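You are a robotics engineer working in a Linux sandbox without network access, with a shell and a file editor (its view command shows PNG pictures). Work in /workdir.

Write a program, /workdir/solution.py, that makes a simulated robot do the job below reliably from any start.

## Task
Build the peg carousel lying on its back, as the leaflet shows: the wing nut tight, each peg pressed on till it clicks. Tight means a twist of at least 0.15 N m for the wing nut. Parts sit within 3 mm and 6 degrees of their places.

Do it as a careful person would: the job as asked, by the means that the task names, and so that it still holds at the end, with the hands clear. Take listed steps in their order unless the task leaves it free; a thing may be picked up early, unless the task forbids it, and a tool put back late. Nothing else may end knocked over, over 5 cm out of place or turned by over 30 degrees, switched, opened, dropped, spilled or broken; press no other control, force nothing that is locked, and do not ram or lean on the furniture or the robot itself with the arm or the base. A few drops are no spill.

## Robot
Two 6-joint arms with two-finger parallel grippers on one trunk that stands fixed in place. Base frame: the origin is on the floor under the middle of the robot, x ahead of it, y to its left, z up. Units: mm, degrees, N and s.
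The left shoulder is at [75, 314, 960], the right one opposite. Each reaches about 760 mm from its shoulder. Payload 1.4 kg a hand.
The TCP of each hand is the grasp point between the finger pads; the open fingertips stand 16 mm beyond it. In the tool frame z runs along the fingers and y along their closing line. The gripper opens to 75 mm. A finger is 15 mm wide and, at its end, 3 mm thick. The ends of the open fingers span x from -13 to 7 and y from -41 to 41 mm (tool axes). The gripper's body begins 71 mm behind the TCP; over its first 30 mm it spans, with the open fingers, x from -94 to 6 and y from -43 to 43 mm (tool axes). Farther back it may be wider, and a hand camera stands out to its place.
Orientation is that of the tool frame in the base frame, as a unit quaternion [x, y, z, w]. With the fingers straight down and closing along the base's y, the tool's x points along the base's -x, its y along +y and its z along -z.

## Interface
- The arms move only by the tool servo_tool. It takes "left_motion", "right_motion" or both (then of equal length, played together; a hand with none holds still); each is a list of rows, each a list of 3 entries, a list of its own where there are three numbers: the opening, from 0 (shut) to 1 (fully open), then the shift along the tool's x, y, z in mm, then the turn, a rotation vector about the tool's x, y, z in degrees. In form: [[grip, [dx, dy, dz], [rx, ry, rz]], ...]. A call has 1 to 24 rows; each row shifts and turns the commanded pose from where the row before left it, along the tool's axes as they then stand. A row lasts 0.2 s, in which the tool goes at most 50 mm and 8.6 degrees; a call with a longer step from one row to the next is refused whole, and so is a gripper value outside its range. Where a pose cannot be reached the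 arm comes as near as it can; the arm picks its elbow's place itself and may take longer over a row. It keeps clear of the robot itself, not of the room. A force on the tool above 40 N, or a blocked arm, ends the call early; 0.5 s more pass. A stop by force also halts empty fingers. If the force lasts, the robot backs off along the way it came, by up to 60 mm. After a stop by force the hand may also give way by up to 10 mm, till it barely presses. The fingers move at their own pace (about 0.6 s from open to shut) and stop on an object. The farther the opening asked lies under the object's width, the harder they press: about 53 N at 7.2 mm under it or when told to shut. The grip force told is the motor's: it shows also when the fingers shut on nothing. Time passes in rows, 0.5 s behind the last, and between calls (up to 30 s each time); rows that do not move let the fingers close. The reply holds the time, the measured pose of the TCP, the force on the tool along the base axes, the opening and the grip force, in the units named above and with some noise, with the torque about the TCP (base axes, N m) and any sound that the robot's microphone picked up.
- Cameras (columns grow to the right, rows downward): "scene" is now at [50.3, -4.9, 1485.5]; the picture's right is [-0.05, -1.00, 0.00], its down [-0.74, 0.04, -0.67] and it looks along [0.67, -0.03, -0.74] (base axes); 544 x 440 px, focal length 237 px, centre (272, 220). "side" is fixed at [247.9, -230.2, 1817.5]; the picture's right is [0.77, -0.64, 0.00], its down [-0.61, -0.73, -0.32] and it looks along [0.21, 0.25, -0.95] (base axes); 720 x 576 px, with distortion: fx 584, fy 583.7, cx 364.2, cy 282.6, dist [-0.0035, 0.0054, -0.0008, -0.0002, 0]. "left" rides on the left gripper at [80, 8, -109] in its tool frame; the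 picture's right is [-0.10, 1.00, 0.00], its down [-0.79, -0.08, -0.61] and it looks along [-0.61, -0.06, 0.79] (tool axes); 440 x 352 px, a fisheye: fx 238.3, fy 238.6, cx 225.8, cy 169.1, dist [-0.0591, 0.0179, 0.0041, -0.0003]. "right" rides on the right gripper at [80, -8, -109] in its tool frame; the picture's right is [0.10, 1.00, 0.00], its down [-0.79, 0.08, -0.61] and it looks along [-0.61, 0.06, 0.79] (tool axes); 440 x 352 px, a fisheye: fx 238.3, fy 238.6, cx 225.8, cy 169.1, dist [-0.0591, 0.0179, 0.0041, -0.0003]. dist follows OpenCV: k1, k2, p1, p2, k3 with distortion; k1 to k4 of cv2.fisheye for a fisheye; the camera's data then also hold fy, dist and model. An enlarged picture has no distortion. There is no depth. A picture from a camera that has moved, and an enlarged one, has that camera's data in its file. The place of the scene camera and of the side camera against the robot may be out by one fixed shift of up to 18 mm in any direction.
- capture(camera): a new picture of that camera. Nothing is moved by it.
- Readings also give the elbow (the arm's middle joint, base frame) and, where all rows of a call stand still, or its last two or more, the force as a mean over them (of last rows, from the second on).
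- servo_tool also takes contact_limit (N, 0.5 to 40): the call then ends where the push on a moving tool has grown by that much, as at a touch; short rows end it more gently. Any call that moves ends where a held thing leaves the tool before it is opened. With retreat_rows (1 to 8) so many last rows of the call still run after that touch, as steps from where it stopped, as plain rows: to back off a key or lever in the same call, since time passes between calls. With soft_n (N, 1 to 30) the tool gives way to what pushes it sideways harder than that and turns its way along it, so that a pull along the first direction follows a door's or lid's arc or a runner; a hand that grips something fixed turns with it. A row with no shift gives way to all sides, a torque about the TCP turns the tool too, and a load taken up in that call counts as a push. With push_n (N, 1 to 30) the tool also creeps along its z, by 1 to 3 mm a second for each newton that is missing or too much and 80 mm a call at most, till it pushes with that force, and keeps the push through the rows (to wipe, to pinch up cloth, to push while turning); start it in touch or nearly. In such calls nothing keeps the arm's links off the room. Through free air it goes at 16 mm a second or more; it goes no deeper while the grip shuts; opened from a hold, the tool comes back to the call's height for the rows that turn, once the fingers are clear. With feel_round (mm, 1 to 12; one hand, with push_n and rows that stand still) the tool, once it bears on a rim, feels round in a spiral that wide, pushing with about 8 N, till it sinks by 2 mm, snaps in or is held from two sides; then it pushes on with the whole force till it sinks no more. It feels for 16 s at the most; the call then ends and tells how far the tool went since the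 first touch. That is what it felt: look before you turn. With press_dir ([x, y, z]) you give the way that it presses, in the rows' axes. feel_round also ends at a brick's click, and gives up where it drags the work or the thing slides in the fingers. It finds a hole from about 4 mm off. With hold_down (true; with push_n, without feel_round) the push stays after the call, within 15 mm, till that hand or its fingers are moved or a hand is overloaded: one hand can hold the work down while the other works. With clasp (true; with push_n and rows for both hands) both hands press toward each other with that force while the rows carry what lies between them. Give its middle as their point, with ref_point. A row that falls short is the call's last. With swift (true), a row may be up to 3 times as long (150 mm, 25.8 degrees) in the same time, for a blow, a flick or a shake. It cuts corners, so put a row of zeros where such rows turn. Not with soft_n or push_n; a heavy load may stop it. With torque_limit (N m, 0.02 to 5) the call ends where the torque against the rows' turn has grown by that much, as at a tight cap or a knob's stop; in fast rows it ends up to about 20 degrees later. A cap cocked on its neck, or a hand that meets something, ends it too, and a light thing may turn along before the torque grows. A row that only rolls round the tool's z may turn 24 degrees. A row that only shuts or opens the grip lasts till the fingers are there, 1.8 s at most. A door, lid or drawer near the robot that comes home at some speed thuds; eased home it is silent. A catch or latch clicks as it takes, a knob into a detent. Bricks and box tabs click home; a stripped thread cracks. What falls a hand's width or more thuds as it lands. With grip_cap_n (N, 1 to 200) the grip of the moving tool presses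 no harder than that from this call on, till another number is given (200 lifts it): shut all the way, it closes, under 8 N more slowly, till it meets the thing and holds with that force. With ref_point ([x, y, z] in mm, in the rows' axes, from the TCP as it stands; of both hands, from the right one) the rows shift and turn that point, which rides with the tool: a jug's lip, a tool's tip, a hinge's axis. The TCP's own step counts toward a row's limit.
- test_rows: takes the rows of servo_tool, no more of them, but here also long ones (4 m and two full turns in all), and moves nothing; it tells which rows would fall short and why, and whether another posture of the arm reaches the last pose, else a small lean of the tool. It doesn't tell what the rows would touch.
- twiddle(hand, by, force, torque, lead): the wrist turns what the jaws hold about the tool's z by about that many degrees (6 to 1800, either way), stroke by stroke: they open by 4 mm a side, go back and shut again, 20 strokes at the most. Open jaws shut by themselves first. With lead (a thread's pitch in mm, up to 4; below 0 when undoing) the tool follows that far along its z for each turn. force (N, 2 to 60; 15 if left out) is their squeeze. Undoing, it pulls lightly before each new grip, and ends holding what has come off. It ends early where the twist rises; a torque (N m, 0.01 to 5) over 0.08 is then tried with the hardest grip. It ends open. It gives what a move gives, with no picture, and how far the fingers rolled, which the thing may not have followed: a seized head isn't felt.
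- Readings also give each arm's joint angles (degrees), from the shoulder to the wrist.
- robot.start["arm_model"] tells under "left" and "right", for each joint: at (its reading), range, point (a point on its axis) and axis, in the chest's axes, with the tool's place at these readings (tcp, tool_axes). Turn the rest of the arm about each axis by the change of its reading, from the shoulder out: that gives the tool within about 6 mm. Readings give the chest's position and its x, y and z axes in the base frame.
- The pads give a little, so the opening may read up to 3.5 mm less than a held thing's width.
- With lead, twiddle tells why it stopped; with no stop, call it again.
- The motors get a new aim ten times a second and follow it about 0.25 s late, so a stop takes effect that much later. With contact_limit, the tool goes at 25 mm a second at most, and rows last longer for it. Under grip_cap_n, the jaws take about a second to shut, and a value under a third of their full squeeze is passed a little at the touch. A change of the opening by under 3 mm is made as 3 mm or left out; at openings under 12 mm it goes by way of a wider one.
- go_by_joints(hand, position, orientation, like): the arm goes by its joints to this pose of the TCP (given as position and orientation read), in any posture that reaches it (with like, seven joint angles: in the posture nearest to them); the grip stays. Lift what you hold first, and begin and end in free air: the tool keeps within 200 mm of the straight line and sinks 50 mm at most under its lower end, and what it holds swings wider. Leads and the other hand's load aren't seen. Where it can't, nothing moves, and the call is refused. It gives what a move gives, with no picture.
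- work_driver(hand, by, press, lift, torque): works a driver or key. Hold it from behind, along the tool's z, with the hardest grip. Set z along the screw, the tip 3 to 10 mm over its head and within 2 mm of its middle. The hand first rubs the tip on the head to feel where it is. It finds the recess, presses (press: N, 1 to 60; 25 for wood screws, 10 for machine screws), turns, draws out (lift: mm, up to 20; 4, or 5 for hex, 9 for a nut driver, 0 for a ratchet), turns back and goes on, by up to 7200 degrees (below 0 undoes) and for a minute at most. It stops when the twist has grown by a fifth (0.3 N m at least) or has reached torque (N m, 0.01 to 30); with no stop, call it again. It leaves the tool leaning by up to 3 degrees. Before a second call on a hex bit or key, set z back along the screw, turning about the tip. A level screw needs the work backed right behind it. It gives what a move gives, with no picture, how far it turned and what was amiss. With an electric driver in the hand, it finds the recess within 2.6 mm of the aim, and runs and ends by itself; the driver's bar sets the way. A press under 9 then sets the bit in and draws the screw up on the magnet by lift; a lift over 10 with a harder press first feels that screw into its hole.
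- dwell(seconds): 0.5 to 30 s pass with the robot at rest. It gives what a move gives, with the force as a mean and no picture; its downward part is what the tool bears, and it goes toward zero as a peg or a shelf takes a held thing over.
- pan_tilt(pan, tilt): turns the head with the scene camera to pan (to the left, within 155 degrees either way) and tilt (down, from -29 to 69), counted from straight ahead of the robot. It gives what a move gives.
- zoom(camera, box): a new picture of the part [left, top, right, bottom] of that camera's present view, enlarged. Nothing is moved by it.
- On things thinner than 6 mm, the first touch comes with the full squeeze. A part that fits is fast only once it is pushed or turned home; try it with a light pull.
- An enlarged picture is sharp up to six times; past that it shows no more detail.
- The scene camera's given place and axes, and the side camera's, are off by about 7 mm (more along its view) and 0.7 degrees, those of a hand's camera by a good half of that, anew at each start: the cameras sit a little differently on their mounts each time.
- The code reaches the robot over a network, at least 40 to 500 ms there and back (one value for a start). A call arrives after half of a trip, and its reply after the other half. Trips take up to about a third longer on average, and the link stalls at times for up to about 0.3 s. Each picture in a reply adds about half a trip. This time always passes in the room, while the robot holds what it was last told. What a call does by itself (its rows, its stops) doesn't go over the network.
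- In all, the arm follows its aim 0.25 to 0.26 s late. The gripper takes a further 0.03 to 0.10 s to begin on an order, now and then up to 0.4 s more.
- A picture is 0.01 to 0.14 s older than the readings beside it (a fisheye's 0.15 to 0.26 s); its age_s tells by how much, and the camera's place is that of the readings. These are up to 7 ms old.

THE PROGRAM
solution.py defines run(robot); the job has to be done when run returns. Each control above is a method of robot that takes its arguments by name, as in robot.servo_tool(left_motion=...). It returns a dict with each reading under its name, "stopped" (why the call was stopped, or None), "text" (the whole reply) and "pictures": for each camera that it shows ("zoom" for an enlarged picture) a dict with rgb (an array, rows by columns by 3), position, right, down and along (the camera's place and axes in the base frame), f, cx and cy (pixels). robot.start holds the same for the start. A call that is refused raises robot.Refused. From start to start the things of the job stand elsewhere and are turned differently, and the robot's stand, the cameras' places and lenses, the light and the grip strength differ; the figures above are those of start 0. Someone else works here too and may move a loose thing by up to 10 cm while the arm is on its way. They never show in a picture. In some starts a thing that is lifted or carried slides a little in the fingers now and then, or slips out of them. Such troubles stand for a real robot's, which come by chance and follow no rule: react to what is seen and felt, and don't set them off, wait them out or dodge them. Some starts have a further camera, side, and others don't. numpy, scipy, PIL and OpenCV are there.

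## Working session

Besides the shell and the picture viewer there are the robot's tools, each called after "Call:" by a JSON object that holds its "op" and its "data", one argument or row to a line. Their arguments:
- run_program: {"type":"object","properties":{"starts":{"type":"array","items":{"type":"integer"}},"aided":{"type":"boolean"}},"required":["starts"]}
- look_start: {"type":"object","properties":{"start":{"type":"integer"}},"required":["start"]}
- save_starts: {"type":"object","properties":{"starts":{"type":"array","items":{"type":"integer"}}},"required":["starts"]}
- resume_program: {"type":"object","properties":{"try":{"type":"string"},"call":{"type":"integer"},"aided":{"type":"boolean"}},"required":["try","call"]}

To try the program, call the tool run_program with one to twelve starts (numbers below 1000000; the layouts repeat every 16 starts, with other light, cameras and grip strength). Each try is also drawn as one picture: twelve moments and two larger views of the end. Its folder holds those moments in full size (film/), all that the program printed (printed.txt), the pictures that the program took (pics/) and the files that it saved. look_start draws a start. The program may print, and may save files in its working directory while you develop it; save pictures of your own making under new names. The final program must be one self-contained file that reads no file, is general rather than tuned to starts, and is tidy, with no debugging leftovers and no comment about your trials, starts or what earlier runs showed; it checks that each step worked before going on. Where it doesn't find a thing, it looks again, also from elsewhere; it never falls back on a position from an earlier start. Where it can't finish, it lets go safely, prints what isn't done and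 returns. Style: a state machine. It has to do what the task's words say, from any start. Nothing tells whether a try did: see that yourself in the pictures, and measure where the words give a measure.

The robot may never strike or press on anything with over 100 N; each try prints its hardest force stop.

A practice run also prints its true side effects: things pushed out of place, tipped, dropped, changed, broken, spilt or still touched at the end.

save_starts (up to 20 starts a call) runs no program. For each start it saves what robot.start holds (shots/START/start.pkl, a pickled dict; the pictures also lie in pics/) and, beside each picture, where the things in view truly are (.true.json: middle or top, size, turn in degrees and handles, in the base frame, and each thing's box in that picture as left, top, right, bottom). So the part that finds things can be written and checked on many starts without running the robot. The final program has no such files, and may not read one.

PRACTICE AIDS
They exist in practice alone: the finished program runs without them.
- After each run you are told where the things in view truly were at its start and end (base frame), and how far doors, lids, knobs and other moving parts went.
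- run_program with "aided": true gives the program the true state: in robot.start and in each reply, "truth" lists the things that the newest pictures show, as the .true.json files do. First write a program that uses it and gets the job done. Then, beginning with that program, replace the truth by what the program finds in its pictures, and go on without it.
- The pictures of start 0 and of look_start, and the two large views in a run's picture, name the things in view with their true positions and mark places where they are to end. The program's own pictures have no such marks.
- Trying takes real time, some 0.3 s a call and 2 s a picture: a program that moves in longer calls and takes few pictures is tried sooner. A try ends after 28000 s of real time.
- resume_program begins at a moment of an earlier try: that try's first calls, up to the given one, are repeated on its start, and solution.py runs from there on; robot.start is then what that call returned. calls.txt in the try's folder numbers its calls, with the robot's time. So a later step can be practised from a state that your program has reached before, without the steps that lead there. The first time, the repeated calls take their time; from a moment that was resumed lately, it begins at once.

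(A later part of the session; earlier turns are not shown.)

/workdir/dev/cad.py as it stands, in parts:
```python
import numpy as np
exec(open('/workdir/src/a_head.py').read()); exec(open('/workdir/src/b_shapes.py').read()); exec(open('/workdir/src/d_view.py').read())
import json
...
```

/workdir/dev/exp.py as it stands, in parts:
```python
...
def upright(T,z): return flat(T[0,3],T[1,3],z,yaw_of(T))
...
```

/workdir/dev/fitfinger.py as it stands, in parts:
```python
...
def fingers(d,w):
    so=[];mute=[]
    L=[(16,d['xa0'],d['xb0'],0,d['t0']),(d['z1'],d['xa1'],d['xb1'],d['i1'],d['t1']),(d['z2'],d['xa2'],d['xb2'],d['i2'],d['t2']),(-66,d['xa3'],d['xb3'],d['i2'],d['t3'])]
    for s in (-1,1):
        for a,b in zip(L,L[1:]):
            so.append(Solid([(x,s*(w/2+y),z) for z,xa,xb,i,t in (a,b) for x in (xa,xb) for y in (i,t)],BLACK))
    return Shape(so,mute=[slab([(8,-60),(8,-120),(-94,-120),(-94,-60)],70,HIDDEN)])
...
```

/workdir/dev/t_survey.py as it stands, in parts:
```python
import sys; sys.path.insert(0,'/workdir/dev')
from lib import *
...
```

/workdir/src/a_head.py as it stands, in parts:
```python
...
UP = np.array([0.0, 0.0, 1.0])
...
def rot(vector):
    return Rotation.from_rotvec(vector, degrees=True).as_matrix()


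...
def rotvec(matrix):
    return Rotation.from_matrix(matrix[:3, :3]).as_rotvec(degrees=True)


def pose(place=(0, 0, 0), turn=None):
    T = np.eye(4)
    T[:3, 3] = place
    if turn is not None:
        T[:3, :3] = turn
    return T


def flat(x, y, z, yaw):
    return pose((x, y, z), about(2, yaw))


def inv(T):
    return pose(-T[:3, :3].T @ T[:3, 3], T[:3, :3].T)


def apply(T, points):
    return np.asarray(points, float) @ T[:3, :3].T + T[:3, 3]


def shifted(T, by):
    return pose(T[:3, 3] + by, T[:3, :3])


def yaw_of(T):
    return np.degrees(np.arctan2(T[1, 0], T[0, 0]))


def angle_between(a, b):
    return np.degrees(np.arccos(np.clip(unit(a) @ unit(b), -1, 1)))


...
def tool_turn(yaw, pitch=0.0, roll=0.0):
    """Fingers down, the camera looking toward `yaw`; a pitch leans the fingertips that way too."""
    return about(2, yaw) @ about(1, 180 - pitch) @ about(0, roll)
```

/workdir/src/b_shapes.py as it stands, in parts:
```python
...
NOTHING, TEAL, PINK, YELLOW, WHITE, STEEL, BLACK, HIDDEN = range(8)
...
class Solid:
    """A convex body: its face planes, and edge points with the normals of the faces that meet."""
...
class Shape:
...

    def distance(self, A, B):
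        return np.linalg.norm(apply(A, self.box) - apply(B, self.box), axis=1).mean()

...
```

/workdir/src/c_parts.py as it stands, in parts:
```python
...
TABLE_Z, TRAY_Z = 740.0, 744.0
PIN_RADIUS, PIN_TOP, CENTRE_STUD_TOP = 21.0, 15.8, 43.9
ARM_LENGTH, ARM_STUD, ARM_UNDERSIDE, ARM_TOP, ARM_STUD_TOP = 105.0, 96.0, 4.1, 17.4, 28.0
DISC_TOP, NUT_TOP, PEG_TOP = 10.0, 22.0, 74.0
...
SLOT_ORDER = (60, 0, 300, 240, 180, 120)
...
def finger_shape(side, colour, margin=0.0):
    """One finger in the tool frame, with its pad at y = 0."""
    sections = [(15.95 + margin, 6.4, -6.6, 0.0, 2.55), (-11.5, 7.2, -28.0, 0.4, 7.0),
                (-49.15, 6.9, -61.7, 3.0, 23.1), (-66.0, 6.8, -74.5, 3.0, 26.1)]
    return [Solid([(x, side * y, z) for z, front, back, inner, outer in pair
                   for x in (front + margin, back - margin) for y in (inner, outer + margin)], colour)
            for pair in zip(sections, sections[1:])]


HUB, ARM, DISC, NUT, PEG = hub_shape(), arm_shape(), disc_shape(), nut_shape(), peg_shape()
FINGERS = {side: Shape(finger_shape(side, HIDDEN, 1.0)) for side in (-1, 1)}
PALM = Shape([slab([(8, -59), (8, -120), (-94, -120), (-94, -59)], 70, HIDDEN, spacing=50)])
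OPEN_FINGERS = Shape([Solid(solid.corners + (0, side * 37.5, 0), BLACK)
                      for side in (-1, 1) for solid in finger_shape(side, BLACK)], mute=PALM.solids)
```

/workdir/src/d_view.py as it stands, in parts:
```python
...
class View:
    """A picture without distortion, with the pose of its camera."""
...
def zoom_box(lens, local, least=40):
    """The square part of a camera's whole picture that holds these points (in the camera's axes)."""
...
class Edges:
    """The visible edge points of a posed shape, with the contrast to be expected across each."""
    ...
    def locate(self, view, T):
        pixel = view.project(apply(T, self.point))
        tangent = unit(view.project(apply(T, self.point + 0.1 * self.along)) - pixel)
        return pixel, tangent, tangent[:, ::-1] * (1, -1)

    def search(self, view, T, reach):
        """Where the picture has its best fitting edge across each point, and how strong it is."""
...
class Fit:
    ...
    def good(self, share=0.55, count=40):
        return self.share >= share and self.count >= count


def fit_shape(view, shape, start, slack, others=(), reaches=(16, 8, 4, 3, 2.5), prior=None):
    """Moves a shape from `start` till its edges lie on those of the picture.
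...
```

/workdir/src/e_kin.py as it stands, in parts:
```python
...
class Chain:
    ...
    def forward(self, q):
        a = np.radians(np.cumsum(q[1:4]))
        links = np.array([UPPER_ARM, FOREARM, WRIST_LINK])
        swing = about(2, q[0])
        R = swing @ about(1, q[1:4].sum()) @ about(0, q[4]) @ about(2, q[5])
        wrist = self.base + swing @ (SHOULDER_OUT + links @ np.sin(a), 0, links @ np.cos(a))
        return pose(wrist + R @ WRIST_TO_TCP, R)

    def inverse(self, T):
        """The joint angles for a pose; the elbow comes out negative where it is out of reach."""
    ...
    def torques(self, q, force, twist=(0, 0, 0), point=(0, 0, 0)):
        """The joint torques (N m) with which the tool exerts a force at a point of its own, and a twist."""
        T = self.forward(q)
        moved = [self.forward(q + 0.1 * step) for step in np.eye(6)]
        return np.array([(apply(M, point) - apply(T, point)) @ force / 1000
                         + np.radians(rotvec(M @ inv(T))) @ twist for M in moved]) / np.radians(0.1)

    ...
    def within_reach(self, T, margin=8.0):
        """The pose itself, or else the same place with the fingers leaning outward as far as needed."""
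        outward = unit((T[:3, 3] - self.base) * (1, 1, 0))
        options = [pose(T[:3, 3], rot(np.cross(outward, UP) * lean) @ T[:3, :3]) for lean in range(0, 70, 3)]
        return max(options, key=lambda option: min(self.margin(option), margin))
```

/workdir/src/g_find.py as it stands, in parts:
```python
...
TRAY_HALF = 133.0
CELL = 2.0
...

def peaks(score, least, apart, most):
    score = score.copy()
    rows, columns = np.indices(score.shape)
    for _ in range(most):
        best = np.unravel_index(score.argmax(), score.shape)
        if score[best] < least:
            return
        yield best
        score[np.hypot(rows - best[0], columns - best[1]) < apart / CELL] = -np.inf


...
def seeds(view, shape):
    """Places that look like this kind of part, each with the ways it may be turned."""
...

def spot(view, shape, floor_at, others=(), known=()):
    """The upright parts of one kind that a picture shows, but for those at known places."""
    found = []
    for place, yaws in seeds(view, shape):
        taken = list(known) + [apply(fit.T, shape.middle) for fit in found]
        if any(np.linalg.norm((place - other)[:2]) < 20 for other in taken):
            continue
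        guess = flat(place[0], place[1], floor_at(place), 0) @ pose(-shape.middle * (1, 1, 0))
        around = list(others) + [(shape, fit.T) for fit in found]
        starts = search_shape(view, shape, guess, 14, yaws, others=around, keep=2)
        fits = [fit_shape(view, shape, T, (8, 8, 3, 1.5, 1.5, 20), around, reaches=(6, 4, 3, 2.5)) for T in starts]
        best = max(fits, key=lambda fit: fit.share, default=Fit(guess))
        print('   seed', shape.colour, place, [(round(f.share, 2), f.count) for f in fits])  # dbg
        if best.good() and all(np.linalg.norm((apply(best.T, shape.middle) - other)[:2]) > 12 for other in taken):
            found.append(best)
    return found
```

```bash
cd /workdir; cat > src/f_hand.py <<'E'
# ---------------------------------------------------------------------------------------------
# One arm with its gripper and camera. Its joints are soft, stick within a band round their
# command, and read a few degrees off; `zero` and `lag` hold what has been learned about that.
# ---------------------------------------------------------------------------------------------
FULL_OPENING = 75.0
FRICTION_BAND = np.array([0.3, 1.3, 0.85, 0.7, 0.6, 0.55])
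SHAKE = np.array([0.6, 2.0, -1.6, 1.0, -1.0, 0.9])
STIFFNESS = np.radians([80.0, 80.0, 80.0, 10.0, 10.0, 10.0])
SHOULDER = np.eye(6)[1]
PARKED = np.array([55.0, 0.0, 100.0, 80.0, 0.0, 0.0])


class Trouble(Exception):
    """A step did not go as it should."""


class Hand:
    def __init__(self, robot, side):
        self.robot, self.side = robot, side
        self.chain = Chain(robot.start["arm_model"][side]["point"][0])
        self.lens = robot.start["pictures"][side]
        self.zero, self.lag, self.lead = np.zeros((3, 6))
        self.doubt = np.diag(np.square([0.3, 2.0, 2.0, 2.5, 2.0, 0.8]))
        self.note(robot.start)
        self.lose_aim()
        self.levelled_at = self.joints
        self.opening = FULL_OPENING
        self.mount = inv(self.read) @ View(self.lens).camera
        self.mount_known = self.parked = False

    def note(self, reply):
        self.reply = reply
        self.read = pose(reply[self.side + "_position"],
                         Rotation.from_quat(reply[self.side + "_orientation"]).as_matrix())
        self.joints = self.chain.inverse(self.read)
        self.width = reply[self.side + "_width"]
        self.force = np.array(reply[self.side + "_force"])
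        return reply

    def lose_aim(self):
        self.aim, self.command, self.lead = self.read, self.joints, np.zeros(6)
        self.aim_known = False

    @property
    def tool(self):
        """The best estimate of where the tool truly is."""
        return self.chain.forward(self.joints + self.zero)

    @property
    def goal(self):
        return self.chain.forward(self.command + self.zero + self.lag)

    def command_for(self, goal):
        return self.chain.inverse(goal) - self.zero - self.lag

    def steps_to(self, commands, pace):
        """Joint commands, with as many put in between as keep each row short enough."""
        steps = [self.command]
        for command in np.clip(commands, JOINT_LOW, JOINT_HIGH):
            for count in itertools.count(1):
                between = np.linspace(steps[-1], command, count + 1)
                way = [self.chain.forward(q) for q in between]
                if all(row_share(a, b) < pace for a, b in zip(way, way[1:])):
                    break
            steps += list(between[1:])
        return steps[1:]

    def send(self, targets, **options):
        """Plays joint targets, one row each."""
        aims = [self.aim]
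        for target in targets:
            last, aim = aims[-1], self.chain.forward(target)
            count = int(row_share(last, aim) / 0.95) + 1
            aims += [blend(last, aim, share) for share in np.arange(1, count + 1) / count]
        self.parked = False
        for first in range(0, len(aims) - 1, 24):
            way = aims[first:first + 25]
            steps = [inv(a) @ b for a, b in zip(way, way[1:])]
            rows = [[self.opening / FULL_OPENING, s[:3, 3].tolist(), rotvec(s).tolist()] for s in steps]
            reply = self.note(self.robot.servo_tool(**{self.side + "_motion": rows}, **options))
            self.aim = way[-1]
            log_call(self)  # dbg
            if reply["stopped"]:
                self.lose_aim()
                raise Trouble(reply["stopped"])

    def leading(self, commands, pace):
        """Targets that run ahead of the commands by the friction, so that the joints follow closely."""
        targets = []
        for command in self.steps_to(commands, pace):
            self.lead = np.clip(self.lead + 3 * (command - self.command), -FRICTION_BAND, FRICTION_BAND)
            self.command = command
            targets.append(command + self.lead)
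        return targets

    def move(self, commands, pace=0.7, rest=1):
        targets = self.leading(commands, pace)
        self.send(targets + targets[-1:] * rest)

    def settle(self, goal, via=(), rows=22):
        """Goes to a nearby pose with a dying shake, which takes the friction out of the result."""
        targets = self.leading(via, 0.5) if len(via) else []
        first, last = self.command, np.clip(self.command_for(goal), JOINT_LOW, JOINT_HIGH)
        targets += [last + (first - last) * max(0, 1 - (k + 1) / 8) + SHAKE * (1 - k / rows) * (-1) ** (k // 2)
                    for k in range(rows + 1)]
        self.command, self.lead = last, np.zeros(6)
        self.send(targets)
        self.lag += 0.6 * np.clip(self.joints - last - self.lag, -0.6, 0.6)

    def give(self, force=(0, 0, 0), twist=(0, 0, 0), point=(0, 0, 0)):
        """How far the joints must be aimed past their places for the tool to exert this load."""
        return self.chain.torques(self.joints, force, twist, point) / STIFFNESS

    def grip(self, opening, **options):
        self.opening = min(opening, FULL_OPENING)
        self.send([self.chain.inverse(self.aim)] * 2, **options)

    def line(self, *goals):
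        """Joint commands for straight moves through these poses."""
        commands = []
        for start, goal in zip((self.goal,) + goals, goals):
            count = int(row_share(start, goal) / 0.6) + 1
            commands += [self.command_for(blend(start, goal, share)) for share in np.arange(1, count + 1) / count]
        return commands

    def raised(self, T, height):
        return self.chain.within_reach(shifted(T, UP * max(0.0, height - T[2, 3])))

    def rise(self, height):
        """Joint commands that go straight up, the fingers leaning only as late as the reach demands."""
        start = self.goal
        return self.line(*(self.raised(start, z) for z in np.linspace(start[2, 3], max(height, start[2, 3]), 4)))

    def route(self, goal, height):
        """Joint commands that go up to a height, across by the joints, and down to the goal."""
        commands = self.rise(height)
        down = [self.command_for(self.raised(goal, z)) for z in np.linspace(max(height, goal[2, 3]), goal[2, 3], 4)]
        for q in np.linspace(commands[-1], down[0], int(np.abs(down[0] - commands[-1]).max() / 15) + 2)[1:]:
            commands.append(self.command_for(self.raised(self.chain.forward(q + self.zero + self.lag), height)))
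        return commands + down[1:]

    def park(self, height):
        """Moves the open hand aside and makes its commanded pose known again."""
        if self.parked:
            return
        joints = PARKED * (np.sign(self.chain.base[1]), 1, 1, 1, 1, 1)
        self.move(self.route(self.chain.forward(joints), height), rest=0)
        if not self.aim_known:
            place = self.chain.forward(joints)
            self.note(self.robot.go_by_joints(hand=self.side, position=place[:3, 3].tolist(),
                                              orientation=Rotation.from_matrix(place[:3, :3]).as_quat().tolist()))
            self.aim, self.command, self.aim_known = place, joints, True
            self.lag, self.lead = np.zeros((2, 6))
        if self.width < FULL_OPENING - 2:
            self.grip(FULL_OPENING)
        self.parked = True

    def look(self, points):
        """An enlarged picture that holds these points."""
        camera = self.tool @ self.mount
        reply = self.robot.zoom(camera=self.side, box=zoom_box(self.lens, apply(inv(camera), points)))
        view = View(reply["pictures"]["zoom"], camera)
        view.screens = [(PALM, self.tool)] + [(finger, self.tool @ pose((0, side * self.width / 2, 0)))
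                                              for side, finger in FINGERS.items()]
        return view

    def find_fingers(self):
        """Corrects the camera's place on the hand by where its picture shows the open fingers."""
        view = self.look(apply(self.tool, [(6, y, z) for y in (-55, 55) for z in (30, -45)]))
        view.screens = []
        fit = fit_shape(view, OPEN_FINGERS, self.tool, (4, 4, 4, 0.3, 0.3, 0.3), reaches=(30, 20, 12, 8, 5, 3))
        if fit.good(0.6):
            self.mount, self.mount_known = inv(fit.T) @ view.camera, fit.share > 0.8
        trace("mount", self.mount[:3, 3], fit.share)  # dbg

    def level_by(self, fit, z):
        """Learns the joints' zero errors from a fitted part that is known to stand upright at height z."""
        seen = inv(self.tool) @ fit.T

        def misfit(zero):
            T = self.chain.forward(self.joints + zero) @ seen
            return np.r_[T[2, 3] - z, np.degrees(T[:2, 2])]

        R = fit.T[:3, :3]
        pick = np.zeros((3, 6))
        pick[0, :3], pick[1, 3:], pick[2, 3:] = R[2], R[1], -R[0]
        noise = 3 * pick @ fit.spread @ pick.T + np.diag(np.square([0.4, 0.25, 0.25]))
        moved = min(np.abs(self.joints - self.levelled_at).max() / 40, 1.0)
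        self.doubt += np.diag(np.square([0.0, 0.3, 0.3, 0.4, 0.3, 0.1])) * moved
        J = np.array([misfit(self.zero + step) - misfit(self.zero) for step in np.eye(6)]).T
        gain = self.doubt @ J.T @ np.linalg.inv(J @ self.doubt @ J.T + noise)
        self.zero = self.zero - gain @ misfit(self.zero)
        self.doubt = (np.eye(6) - gain @ J) @ self.doubt
        self.levelled_at = self.joints
        return self.tool @ seen


def row_share(a, b):
    """How much of the longest row of servo_tool the step from pose a to pose b takes."""
    step = inv(a) @ b
    turn = np.degrees(np.arccos(np.clip((np.trace(step[:3, :3]) - 1) / 2, -1, 1)))
    return max(np.linalg.norm(step[:3, 3]) / 50, turn / 8.6)


E
python - <<'E'
s=open('/workdir/src/a_head.py').read()
s=s.replace("def yaw_of(",'''def blend(A, B, share):
    return shifted(A @ pose(turn=rot(share * rotvec(inv(A) @ B))), share * (B[:3, 3] - A[:3, 3]))


def apart(A, B):
    """The level distance between two poses."""
    return np.linalg.norm(A[:2, 3] - B[:2, 3])


def yaw_of(''')
s=s.replace("def angle_between(",'''def upright(T, z):
    return flat(T[0, 3], T[1, 3], z, yaw_of(T))


def angle_between(''')
open('/workdir/src/a_head.py','w').write(s)
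s=open('/workdir/src/g_find.py').read()
s=s.replace("def peaks(score, least, apart, most)","def peaks(score, least, spacing, most)").replace("< apart / CELL","< spacing / CELL").replace("least, apart, most","least, spacing, most")
s=s.replace("""        print('   seed', shape.colour, place, [(round(f.share, 2), f.count) for f in fits])  # dbg
""","")
s=s.replace('''def spot(view, shape, floor_at, others=(), known=()):
    """The upright parts of one kind that a picture shows, but for those at known places."""
    found = []
    for place, yaws in seeds(view, shape):
        taken = list(known) + [apply(fit.T, shape.middle) for fit in found]
''','''def spot(views, shape, wanted, floor_at, others=()):
    """The upright parts of one kind that the pictures show best, besides the `others`."""
    found = []
    for view, place, yaws in ((view, *seed) for view in views for seed in seeds(view, shape)):
        sure = [fit for fit in found if fit.good(0.8)]
        if len(sure) >= wanted:
            break
        taken = [apply(T, shape.middle) for T in [fit.T for fit in sure] + [T for s, T in others if s is shape]]
''').replace("[(shape, fit.T) for fit in found]","[(shape, fit.T) for fit in sure]")
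a=s.index("        if best.good() and all(")
s=s[:a]+'''        if best.good() and all(np.linalg.norm((apply(best.T, shape.middle) - other)[:2]) > 14 for other in taken):
            found.append(best)
    chosen = []
    for fit in sorted(found, key=lambda fit: -fit.share):
        if all(np.linalg.norm(apply(fit.T, shape.middle) - apply(T, shape.middle)) > 14 for T in chosen):
            chosen.append(fit.T)
    trace("spot", shape.colour, sorted(round(float(fit.share), 2) for fit in found))  # dbg
    return chosen[:wanted]


'''
open('/workdir/src/g_find.py','w').write(s)
s=open('/workdir/src/c_parts.py').read()
s=s.replace("for y in (inner, outer + margin)]","for y in (inner - margin, outer + margin)]")
open('/workdir/src/c_parts.py','w').write(s)
s=open('/workdir/src/b_shapes.py').read()
s=s.replace("""
    def distance(self, A, B):""","""        self.outline = self.edges[np.linspace(0, len(self.edges) - 1, 70).astype(int), 0]

    def around(self, T, margin):
        \"\"\"The corners of the posed shape's box, widened by a margin.\"\"\"
        return apply(T, self.box + np.sign(self.box - self.middle) * (margin, margin, margin / 2))

    def distance(self, A, B):""")
open('/workdir/src/b_shapes.py','w').write(s)
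E
cat > src/h_plan.py <<'E'
# ---------------------------------------------------------------------------------------------
# The leaflet's steps, and the choice of grasps
# ---------------------------------------------------------------------------------------------
class Kind:
    """How one kind of part is handled.

    `pinch` is the point of the part that goes between the pads, `depth` how far beyond the TCP it
    lies then. `entry` is the part's height over its seat when it first touches the pin or stud."""

    def __init__(self, name, shape, side, pinch, depth, yaws, width, opening, period,
                 entry=0.0, tolerance=0.0, rolls=(0,), pitches=(0, 8, 16, 22, 28, 34)):
        self.name, self.shape, self.side, self.width, self.opening = name, shape, side, width, opening
        self.period, self.entry, self.tolerance = period, entry, tolerance
        self.grasps = [[pose(pinch, tool_turn(yaw, pitch, r)) @ pose((0, 0, -depth)) for r in (roll, 0)]
                       + [0.1 * abs(pitch) + 0.3 * abs(roll)]
                       for yaw in yaws for pitch in pitches for roll in rolls]

    def variants(self, T):
        """The poses that are as good as this one."""
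        return [T @ flat(0, 0, 0, yaw) for yaw in range(0, 360, self.period)]


ALL_ROUND = range(0, 360, 15)
HUBS = Kind("hub", HUB, "left", (0, 0, 32), 6.0, ALL_ROUND, 7.8, 36, 360, pitches=(0, 10, 20, 30, 38))
ARMS = Kind("arm", ARM, "left", (33, 0, 11), 10.0, [0], 13.8, 38, 360, PIN_TOP - ARM_UNDERSIDE, 0.9,
            rolls=(0, -6, 6, -12, 12, -18, 18))
DISCS = Kind("disc", DISC, "right", (0, 0, 5), 11.5, ALL_ROUND, 54.5, 75, 30, CENTRE_STUD_TOP - ARM_TOP, 1.8)
NUTS = Kind("wing nut", NUT, "right", (0, 0, 16), 9.0, (90, 270), 42.0, 68, 30,
            CENTRE_STUD_TOP - ARM_TOP - DISC_TOP, 1.0)
PEGS = Kind("peg", PEG, "right", (0, 0, 52), 4.0, (0, 180), 12.2, 44, 180, ARM_STUD_TOP - ARM_TOP, 0.9,
            rolls=(0, -6, 6, -12, 12))


class Step:
    """One part's place in the carousel, in the hub's frame, and the step whose part carries it."""

    def __init__(self, kind, seat, carrier=None):
        self.kind, self.seat, self.carrier = kind, seat, carrier
        self.done, self.tries = False, 0


def leaflet_steps():
    arms = [Step(ARMS, flat(0, 0, 0, slot) @ pose((PIN_RADIUS, 0, 0))) for slot in SLOT_ORDER]
    middle = [Step(DISCS, pose((0, 0, ARM_TOP))), Step(NUTS, pose((0, 0, ARM_TOP + DISC_TOP)))]
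    return arms + middle + [Step(PEGS, arm.seat @ pose((ARM_STUD, 0, ARM_TOP)), arm) for arm in arms]


def block(low, high):
    return Solid(list(itertools.product(*zip(low, high))), HIDDEN, spacing=100)


HAND_BODY = [block((-94, -58, -105), (8, 58, -59)), block((-82, -38, -200), (-6, 38, -105)),
             block((66, -24, -136), (104, 24, -98)), block((-6, -16, -132), (70, 16, -112))]
BARE_FINGERS = {side: finger_shape(side, HIDDEN) for side in (-1, 1)}
TRUNK = np.array([(x, y, z) for x, z in ((165, 800), (165, 850), (165, 895), (115, 895))
                  for y in range(-400, 401, 25)], float)


def obstacles(things):
    return np.vstack([TRUNK] + [apply(T, shape.outline) for shape, T in things])


def clearance(T, opening, points):
    """About how far the hand at this pose stays from the points and, but for its fingers, the trays."""
    local = apply(inv(T), points)
    local = local[np.linalg.norm(local - (0, 0, -70), axis=1) < 180]
    gaps = [apply(T, solid.corners)[:, 2].min() - TABLE_Z - 13 for solid in HAND_BODY]
    for solids, y in [(HAND_BODY, 0)] + [(BARE_FINGERS[side], side * opening / 2) for side in (-1, 1)]:
        gaps += [((local - (0, y, 0)) @ solid.planes[:, :3].T + solid.planes[:, 3]).max(1).min(initial=99)
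                 for solid in solids]
    return min(gaps)


def strain(hand, T, opening=0.0, points=None):
    """0 for an easy pose, more for one near the arm's limits or near other things, inf for no pose."""
    margin = hand.chain.margin(T)
    if margin < 6:
        return np.inf
    gap = 20 if points is None else clearance(T, opening, points)
    return np.inf if gap < 2 else 0.3 * max(0, 22 - margin) + 0.6 * max(0, 10 - gap)


def choose_grasp(hand, kind, part, seats, points, seat_points=None):
    """The easiest way to take a part and put it in one of the seats: cost, grasp, pose in the hand."""
    best = (np.inf, None, None)
    for grasp, square, cost in sorted(kind.grasps, key=lambda option: option[2]):
        if cost < best[0] and np.isfinite(strain(hand, part @ grasp)):
            cost += strain(hand, part @ grasp, kind.opening, points)
            if cost < best[0]:
                cost += min(strain(hand, seat @ square, kind.width + 12, seat_points) for seat in seats)
                best = min(best, (cost, grasp, inv(square)), key=lambda option: option[0])
    return best


def slot_cost(hand, seat):
    return min(cost + strain(hand, seat @ square) for grasp, square, cost in ARMS.grasps if np.allclose(grasp, square))


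def tray_gap(trays, places):
    """How far places lie outside the nearest tray; below zero on a tray."""
    gaps = [np.full(np.shape(places)[:-1], 999.0)]
    for tray in trays:
        out = np.abs(apply(inv(tray), places)[..., :2]) - TRAY_HALF
        gaps.append(np.linalg.norm(np.maximum(out, 0), axis=-1) + np.minimum(out.max(-1), 0))
    return np.min(gaps, axis=0)


def choose_site(hands, trays, edge, parts):
    """A place for the hub with room for the whole carousel, as near to both arms as can be."""
    places = np.array([(x, y, TABLE_Z) for x in np.arange(max(edge + 112, 330), 600, 4) for y in range(-260, 261, 4)])
    room = tray_gap(trays, places)
    for part in parts:
        room = np.minimum(room, np.linalg.norm(places[:, :2] - part[:2], axis=1) - 20)
    reach = [np.linalg.norm((places - hand.chain.base)[:, :2], axis=1) for hand in hands]
    cost = np.maximum(np.max(reach, axis=0), 430) + 4 * np.maximum(0, 140 - room) + 0.4 * np.maximum(0, 165 - room)
    return places[cost.argmin()]


E
cat > dev/lib.py <<'E'
import glob as _g
import pickle,json,time
from PIL import Image
for _f in sorted(_g.glob('/workdir/src/[a-y]_*.py')): exec(compile(open(_f).read(),_f,'exec'))
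np.set_printoptions(precision=1,suppress=True,linewidth=200,legacy='1.25')
def load(f):
    p=json.load(open(f[:-4]+'.json')); p['rgb']=np.array(Image.open(f).convert('RGB')); return View(p)
def draw(v,items,scale=1.5,others=()):
    im=cv2.resize(v.rgb,None,fx=scale,fy=scale,interpolation=cv2.INTER_CUBIC).clip(0,255).astype(np.uint8)
    for sh,T in items:
        e=Edges(v,sh,T,[o for o in list(items)+list(others) if o[1] is not T],most=300)
        if not len(e.point): continue
        px,t,a=e.locate(v,T); tg,_,s=e.search(v,T,3)
        ok=(np.linalg.norm(tg-px,axis=1)<1.3)&(s>0.1)
        for p,o in zip(px,ok):
            cv2.circle(im,tuple((((p+0.5)*scale-0.5)*16).astype(int)),10,(0,0,255) if o else (255,0,0),-1,cv2.LINE_AA,4)
    return im
def save(ims,f,cols=2):
    h=max(i.shape[0] for i in ims);w=max(i.shape[1] for i in ims)
    M=np.zeros((h*((len(ims)+cols-1)//cols),w*cols,3),np.uint8)
    for k,i in enumerate(ims): M[k//cols*h:k//cols*h+i.shape[0],k%cols*w:k%cols*w+i.shape[1]]=i
    Image.fromarray(M).save(f)
DBG={'n':0,'calls':[],'log':None,'clock':0,'robot':None}
def trace(*a):
    s=' '.join(f'{x:.2f}' if isinstance(x,(float,np.floating)) else str(x) for x in a)
    if DBG['log'] is None: print(s); return
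    DBG['log'].write(f"[{DBG['robot'].n}] {s}\n"); DBG['log'].flush()
def show(v,items,tag='',others=()):
    if DBG['log'] is None: return
    n=DBG['robot'].n
    pickle.dump(dict(pic=DBG['robot'].pics,camera=v.camera,screens=[T for s,T in v.screens],tag=tag,items=[(NAMES[id(s)],T) for s,T in items],others=[(NAMES[id(s)],T) for s,T in others],
        f=v.f,centre=v.centre,rgb=cv2.imencode('.png',v.rgb.astype(np.uint8))[1]),open(f'dbg_{n:04d}.pkl','wb'))
SHAPES=dict(hub=HUB,arm=ARM,disc=DISC,nut=NUT,peg=PEG); NAMES={id(v):k for k,v in SHAPES.items()}
def unshow(f):
    d=pickle.load(open(f,'rb')); C=d['camera']
    v=View(dict(rgb=cv2.imdecode(d['rgb'],1),f=d['f'],cx=d['centre'][0]+0.5,cy=d['centre'][1]+0.5,position=C[:3,3],right=C[:3,0],down=C[:3,1],along=C[:3,2]))
    v.screens=list(zip([PALM,FINGERS[-1],FINGERS[1]],d['screens']))
    return v,[(SHAPES[n],T) for n,T in d['items']],[(SHAPES[n],T) for n,T in d['others']],d['tag']
def log_call(h):
    r=h.reply
    DBG['calls'].append((DBG['robot'].n,h.side,h.joints,h.chain.inverse(h.aim),np.array(r.get(h.side+'_mean force',h.force)),np.array(r[h.side+'_torque']),h.width,h.zero))
    extra={k:v for k,v in r.items() if not k.startswith(('left','right','chest','head','clock','text','pictures','truth','stops so','stopped'))}
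    known=('left','right','chest','head','clock','stops so')
    lines=[l for l in r['text'].split('\n') if not l.startswith(known)]
    if lines or extra: trace('   !!',lines,extra)
class Spy:
    def __init__(s,robot):
        s.r=robot; s.n=0; s.pics=0; s.Refused=robot.Refused; s.start=dict(robot.start)
        if 'arm_model' not in s.start or 'left' not in s.start.get('pictures',{}):
            s.start['arm_model']=pickle.load(open('/workdir/shots/0/start.pkl','rb'))['arm_model']
            s.start['pictures']={c:robot.capture(camera=c)['pictures'][c] for c in ('left','right','scene')}; s.n=3
    def __getattr__(s,k):
        def f(**kw):
            s.n+=1; return getattr(s.r,k)(**kw)
        return f
def debug_run(robot,fn):
    DBG['robot']=Spy(robot); DBG['log']=open('log.txt','w'); t=time.time()
    try: fn(DBG['robot'])
    finally:
        pickle.dump(DBG['calls'],open('calls.pkl','wb')); print('real %.0f s, cpu %.0f s'%(time.time()-t,time.process_time()))
E
cat > tools/dbg.py <<'E'
import sys,glob; sys.path.insert(0,'/workdir/dev')
from lib import *
d=glob.glob(f'/workdir/runs/{sys.argv[1]}*')[0]; ims=[]
args=[a for a in sys.argv[2:] if not a.startswith('-')]; raw='-r' in sys.argv; sc=1.5 if '-b' in sys.argv else 0.7 if '-s' in sys.argv else 0.9
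for a in args:
    lo,hi=(a.split(':')*2)[:2]
    for f in sorted(glob.glob(d+'/dbg_*.pkl')):
        n=int(f[-8:-4])
        if int(lo)<=n<=int(hi):
            v,items,others,tag=unshow(f); im=draw(v,[] if raw else items,sc,others); cv2.putText(im,f'{n} {tag}',(4,14),0,0.5,(255,0,0),1); ims.append(im)
save(ims[:15],'/workdir/v/a.png',min(len(ims),3 if sc>1 else 5 if sc<0.8 else 4))
E
```

```text
(no output)
```

```bash
cd /workdir && ls -la . src dev tools && wc -l src/*.py && cat src/a_head.py src/b_shapes.py src/c_parts.py
```

```text
.:
total 44
drwxr-xr-x 10 agent agent 4096 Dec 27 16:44 .
drwxr-xr-x 22 root  root  4096 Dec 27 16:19 ..
drwxr-xr-x  3 agent agent 4096 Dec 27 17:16 dev
drwxr-xr-x  2 agent agent 4096 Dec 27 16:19 pics
drwxr-xr-x 16 agent agent 4096 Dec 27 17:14 runs
drwxr-xr-x 18 agent agent 4096 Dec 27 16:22 shots
-rw-r--r--  1 agent agent 1043 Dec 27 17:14 solution.py
drwxr-xr-x  2 agent agent 4096 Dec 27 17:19 src
drwxr-xr-x  3 agent agent 4096 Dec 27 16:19 start0
drwxr-xr-x  2 agent agent 4096 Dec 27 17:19 tools
drwxr-xr-x  2 agent agent 4096 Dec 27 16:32 v

dev:
total 60
drwxr-xr-x  3 agent agent 4096 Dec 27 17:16 .
drwxr-xr-x 10 agent agent 4096 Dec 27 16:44 ..
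drwxr-xr-x  2 agent agent 4096 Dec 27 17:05 __pycache__
-rw-r--r--  1 agent agent 3574 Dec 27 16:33 base.py
-rw-r--r--  1 agent agent 5286 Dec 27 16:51 cad.py
-rw-r--r--  1 agent agent 1413 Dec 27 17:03 cal.py
-rw-r--r--  1 agent agent 1406 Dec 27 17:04 exp.py
-rw-r--r--  1 agent agent 2506 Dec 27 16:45 fitall.py
-rw-r--r--  1 agent agent 2066 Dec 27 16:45 fitall2.py
-rw-r--r--  1 agent agent 2789 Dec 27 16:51 fitfinger.py
-rw-r--r--  1 agent agent 1065 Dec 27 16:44 fithub.py
-rw-r--r--  1 agent agent 3680 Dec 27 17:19 lib.py
-rw-r--r--  1 agent agent  634 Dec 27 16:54 t_kin.py
-rw-r--r--  1 agent agent  826 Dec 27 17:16 t_survey.py

src:
total 68
drwxr-xr-x  2 agent agent  4096 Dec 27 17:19 .
drwxr-xr-x 10 agent agent  4096 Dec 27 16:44 ..
-rw-r--r--  1 agent agent  2374 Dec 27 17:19 a_head.py
-rw-r--r--  1 agent agent  4909 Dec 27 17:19 b_shapes.py
-rw-r--r--  1 agent agent  3826 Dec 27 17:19 c_parts.py
-rw-r--r--  1 agent agent 11997 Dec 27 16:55 d_view.py
-rw-r--r--  1 agent agent  3006 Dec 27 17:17 e_kin.py
-rw-r--r--  1 agent agent  9749 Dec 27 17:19 f_hand.py
-rw-r--r--  1 agent agent  6312 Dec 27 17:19 g_find.py
-rw-r--r--  1 agent agent  5949 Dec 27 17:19 h_plan.py

tools:
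total 32
drwxr-xr-x  2 agent agent 4096 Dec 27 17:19 .
drwxr-xr-x 10 agent agent 4096 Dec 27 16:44 ..
-rw-r--r--  1 agent agent  656 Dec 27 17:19 dbg.py
-rw-r--r--  1 agent agent  697 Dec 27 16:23 mont.py
-rw-r--r--  1 agent agent 1294 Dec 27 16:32 plotj.py
-rw-r--r--  1 agent agent  659 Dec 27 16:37 reg.py
-rw-r--r--  1 agent agent 1084 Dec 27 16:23 tab.py
-rw-r--r--  1 agent agent  939 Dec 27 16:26 top.py
   98 src/a_head.py
  101 src/b_shapes.py
   74 src/c_parts.py
  220 src/d_view.py
   54 src/e_kin.py
  204 src/f_hand.py
  118 src/g_find.py
  118 src/h_plan.py
  987 total
import itertools

import cv2
import numpy as np
from scipy import ndimage
from scipy.spatial import ConvexHull
from scipy.spatial.transform import Rotation

# ---------------------------------------------------------------------------------------------
# Poses (4 x 4 matrices; mm and degrees)
# ---------------------------------------------------------------------------------------------
UP = np.array([0.0, 0.0, 1.0])


def unit(v):
    v = np.asarray(v, float)
    return v / (np.linalg.norm(v, axis=-1, keepdims=True) + 1e-12)


def wrap(angle, period=360.0):
    return (angle + period / 2) % period - period / 2


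def rot(vector):
    return Rotation.from_rotvec(vector, degrees=True).as_matrix()


def about(axis, angle):
    c, s = np.cos(np.radians(angle)), np.sin(np.radians(angle))
    i, j = (axis + 1) % 3, (axis + 2) % 3
    R = np.eye(3)
    R[i, i], R[i, j], R[j, i], R[j, j] = c, -s, s, c
    return R


def rotvec(matrix):
    return Rotation.from_matrix(matrix[:3, :3]).as_rotvec(degrees=True)


def pose(place=(0, 0, 0), turn=None):
    T = np.eye(4)
    T[:3, 3] = place
    if turn is not None:
        T[:3, :3] = turn
    return T


def flat(x, y, z, yaw):
    return pose((x, y, z), about(2, yaw))


def inv(T):
    return pose(-T[:3, :3].T @ T[:3, 3], T[:3, :3].T)


def apply(T, points):
    return np.asarray(points, float) @ T[:3, :3].T + T[:3, 3]


def shifted(T, by):
    return pose(T[:3, 3] + by, T[:3, :3])


def blend(A, B, share):
    return shifted(A @ pose(turn=rot(share * rotvec(inv(A) @ B))), share * (B[:3, 3] - A[:3, 3]))


def apart(A, B):
    """The level distance between two poses."""
    return np.linalg.norm(A[:2, 3] - B[:2, 3])


def yaw_of(T):
    return np.degrees(np.arctan2(T[1, 0], T[0, 0]))


def upright(T, z):
    return flat(T[0, 3], T[1, 3], z, yaw_of(T))


def angle_between(a, b):
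    return np.degrees(np.arccos(np.clip(unit(a) @ unit(b), -1, 1)))


def turn_onto(a, b):
    """The shortest rotation that takes direction a to direction b."""
    return rot(unit(np.cross(a, b)) * angle_between(a, b))


def heading(yaw):
    return np.array([np.cos(np.radians(yaw)), np.sin(np.radians(yaw)), 0.0])


def tool_turn(yaw, pitch=0.0, roll=0.0):
    """Fingers down, the camera looking toward `yaw`; a pitch leans the fingertips that way too."""
    return about(2, yaw) @ about(1, 180 - pitch) @ about(0, roll)


# ---------------------------------------------------------------------------------------------
# Shapes: each part is a set of convex solids, with points sampled along their edges
# ---------------------------------------------------------------------------------------------
NOTHING, TEAL, PINK, YELLOW, WHITE, STEEL, BLACK, HIDDEN = range(8)
CHROMA = {TEAL: (-1.0, 0.55, 0.45), PINK: (0.85, -1.0, 0.15), YELLOW: (0.55, 0.45, -1.0)}


class Solid:
    """A convex body: its face planes, and edge points with the normals of the faces that meet."""

    def __init__(self, corners, colour, spacing=1.2):
        corners = np.asarray(corners, float)
        hull = ConvexHull(corners)
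        self.colour = colour
        self.corners = corners[hull.vertices]
        self.planes = hull.equations[np.unique(hull.equations.round(3) + 0.0, axis=0,
                                               return_index=True)[1]]
        self.middle = (corners.max(0) + corners.min(0)) / 2
        self.radius = np.linalg.norm(corners - self.middle, axis=1).max()
        edges = []
        for face, (triangle, others) in enumerate(zip(hull.simplices, hull.neighbors)):
            for k, other in enumerate(others):
                n1, n2 = hull.equations[face, :3], hull.equations[other, :3]
                if other < face or n1 @ n2 > 0.9995:
                    continue
                a, b = corners[np.delete(triangle, k)]
                count = max(1, int(np.linalg.norm(b - a) / spacing))
                for share in (np.arange(count) + 0.5) / count:
                    edges.append([a + share * (b - a), unit(b - a), n1, n2])
        self.edges = np.array(edges)


def ring(radius, z, at=(0, 0), sides=24):
    a = (np.arange(sides) + 0.5) * 2 * np.pi / sides
    radius = radius / np.cos(np.pi / sides) ** 0.8
    return np.c_[at[0] + radius * np.cos(a), at[1] + radius * np.sin(a), np.full(sides, z)]


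def lathe(profile, colour, at=(0, 0), sides=24):
    return Solid(np.vstack([ring(r, z, at, sides) for r, z in profile]), colour)


def slab(outline, half, colour, spacing=1.2):
    """An outline in the x-z plane, drawn out to both sides along y."""
    return Solid([(x, y, z) for x, z in outline for y in (-half, half)], colour, spacing)


def rod(a, b, radius, colour):
    a, b = np.array(a, float), np.array(b, float)
    end = ring(radius, 0, sides=20) @ turn_onto(UP, b - a).T
    return Solid(np.vstack([a + end, b + end]), colour, 2.0)


def rim(radius, z, slope=0.0, at=(0, 0), count=28):
    """The edge of a hole in a top face; `slope` is the rise of the hole's wall normal."""
    out = np.array([heading(a) for a in np.arange(count) * 360 / count])
    return np.stack([out * radius + (at[0], at[1], z), np.cross(UP, out),
                     np.tile(UP, (count, 1)), unit(slope * UP - out)], axis=1)


class Shape:
    def __init__(self, solids, rims=(), mute=()):
        """Solids listed in `mute` hide what is behind them, but their own edges are not used."""
        self.solids = list(solids) + list(mute)
        self.colour = solids[0].colour
        self.edges = np.vstack([s.edges for s in solids] + list(rims))
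        self.is_rim = np.arange(len(self.edges)) >= sum(len(s.edges) for s in solids)
        self.corners = np.vstack([s.corners for s in solids])
        self.middle = (self.corners.max(0) + self.corners.min(0)) / 2
        self.box = np.array(list(itertools.product(*zip(self.corners.min(0), self.corners.max(0)))))
        self.outline = self.edges[np.linspace(0, len(self.edges) - 1, 70).astype(int), 0]

    def around(self, T, margin):
        """The corners of the posed shape's box, widened by a margin."""
        return apply(T, self.box + np.sign(self.box - self.middle) * (margin, margin, margin / 2))

    def distance(self, A, B):
        return np.linalg.norm(apply(A, self.box) - apply(B, self.box), axis=1).mean()

    def cast(self, origin, rays):
        """Distance, face normal and colour where each ray first meets the shape."""
        depth = np.full(len(rays), np.inf)
        normal = np.zeros((len(rays), 3))
        colour = np.zeros(len(rays), int)
        for solid in self.solids:
            to = solid.middle - origin
            near = np.flatnonzero(to @ to - (rays @ to) ** 2 < solid.radius ** 2)
            if not len(near):
                continue
            slope = rays[near] @ solid.planes[:, :3].T
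            slope[np.abs(slope) < 1e-9] = 1e-9
            t = -(solid.planes[:, :3] @ origin + solid.planes[:, 3] + 0.02) / slope
            entries = np.where(slope < 0, t, -np.inf)
            enter = entries.max(1)
            hit = (enter < np.where(slope > 0, t, np.inf).min(1)) & (0 < enter) & (enter < depth[near])
            depth[near[hit]] = enter[hit]
            normal[near[hit]] = solid.planes[entries[hit].argmax(1), :3]
            colour[near[hit]] = solid.colour
        return depth, normal, colour


# ---------------------------------------------------------------------------------------------
# The parts of the kit, each with its origin at the bottom of its bore or stud, and the fingers
# ---------------------------------------------------------------------------------------------
TABLE_Z, TRAY_Z = 740.0, 744.0
PIN_RADIUS, PIN_TOP, CENTRE_STUD_TOP = 21.0, 15.8, 43.9
ARM_LENGTH, ARM_STUD, ARM_UNDERSIDE, ARM_TOP, ARM_STUD_TOP = 105.0, 96.0, 4.1, 17.4, 28.0
DISC_TOP, NUT_TOP, PEG_TOP = 10.0, 22.0, 74.0
HOOK_YAW = 30.0
SLOT_ORDER = (60, 0, 300, 240, 180, 120)


def hub_shape():
    solids = [lathe([(40.9, 0), (40.9, 3.35)], TEAL, sides=72),
              lathe([(3.9, 3.35), (3.9, 42.6), (2.8, CENTRE_STUD_TOP)], TEAL)]
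    wall = [(x, side * (x * np.tan(np.pi / 6) - gap / np.cos(np.pi / 6)), z)
            for z, inner, gap in ((3.35, 30.7, 7.57), (13.7, 30.7, 7.57), (PIN_TOP, 31.0, 8.97))
            for x in (inner, 38.15) for side in (-1, 1)]
    for yaw in SLOT_ORDER:
        solids.append(lathe([(3.35, 3.35), (3.35, 14.5), (2.2, PIN_TOP)], TEAL,
                            at=heading(yaw)[:2] * PIN_RADIUS))
        solids.append(Solid(apply(flat(0, 0, 0, yaw + 30), wall), TEAL))
    hook = heading(HOOK_YAW)
    return Shape(solids, mute=[rod(38 * hook + 3 * UP, 72 * hook + 3 * UP, 3.3, HIDDEN)])


def arm_shape():
    def block(x0, x1, z0, z1, half):
        return slab([(x0, z0), (x1, z0), (x0, z1), (x1, z1)], half, WHITE)

    return Shape([block(2.7, ARM_LENGTH, ARM_UNDERSIDE, ARM_TOP, 6.92),
                  lathe([(7.5, ARM_UNDERSIDE), (7.5, ARM_TOP)], WHITE, sides=36),
                  lathe([(3.5, ARM_TOP), (3.5, 26.9), (2.3, ARM_STUD_TOP)], WHITE, at=(ARM_STUD, 0)),
                  block(22.4, 33.55, 0, ARM_UNDERSIDE, 5.95),
                  block(88.9, 104.3, 0, ARM_UNDERSIDE, 5.95)], rims=[rim(3.82, ARM_TOP)])


def disc_shape():
    return Shape([lathe([(26.9, 0), (28, 1.3), (28, 8.6), (26.9, DISC_TOP)], YELLOW, sides=60)],
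                 rims=[rim(6.0, DISC_TOP, 1.0)])


def nut_shape():
    wing = [(6.0, 0.6), (21.0, 9.8), (21.1, NUT_TOP), (13.0, NUT_TOP), (6.0, 11.9)]
    return Shape([lathe([(8.95, 0), (8.95, 11.5)], TEAL, sides=32)]
                 + [slab([(side * x, z) for x, z in wing], 2.53, TEAL) for side in (-1, 1)],
                 rims=[rim(4.4, 11.5)])


def peg_shape():
    leg = [(9.15, 13.35), (6.6, 13.35), (1.75, 41.5), (6.75, 41.5)]
    jaw = [(1.75, 41.5), (6.75, 41.5), (5.6, 67.9), (3.05, PEG_TOP), (0.05, 70.85), (0.05, 57.0)]
    solids = [lathe([(7.5, 0), (7.5, 12.5)], PINK, sides=32)]
    solids += [slab([(side * x, z) for x, z in outline], 6.1, PINK)
               for outline in (leg, jaw) for side in (-1, 1)]
    return Shape(solids, mute=[rod((0, -6.4, 42), (0, 6.4, 42), 3.2, HIDDEN),
                               lathe([(7.4, 12), (7.4, 15), (6, 18)], HIDDEN)])


def finger_shape(side, colour, margin=0.0):
    """One finger in the tool frame, with its pad at y = 0."""
    sections = [(15.95 + margin, 6.4, -6.6, 0.0, 2.55), (-11.5, 7.2, -28.0, 0.4, 7.0),
                (-49.15, 6.9, -61.7, 3.0, 23.1), (-66.0, 6.8, -74.5, 3.0, 26.1)]
    return [Solid([(x, side * y, z) for z, front, back, inner, outer in pair
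                   for x in (front + margin, back - margin) for y in (inner - margin, outer + margin)], colour)
            for pair in zip(sections, sections[1:])]


HUB, ARM, DISC, NUT, PEG = hub_shape(), arm_shape(), disc_shape(), nut_shape(), peg_shape()
FINGERS = {side: Shape(finger_shape(side, HIDDEN, 1.0)) for side in (-1, 1)}
PALM = Shape([slab([(8, -59), (8, -120), (-94, -120), (-94, -59)], 70, HIDDEN, spacing=50)])
OPEN_FINGERS = Shape([Solid(solid.corners + (0, side * 37.5, 0), BLACK)
                      for side in (-1, 1) for solid in finger_shape(side, BLACK)], mute=PALM.solids)
```

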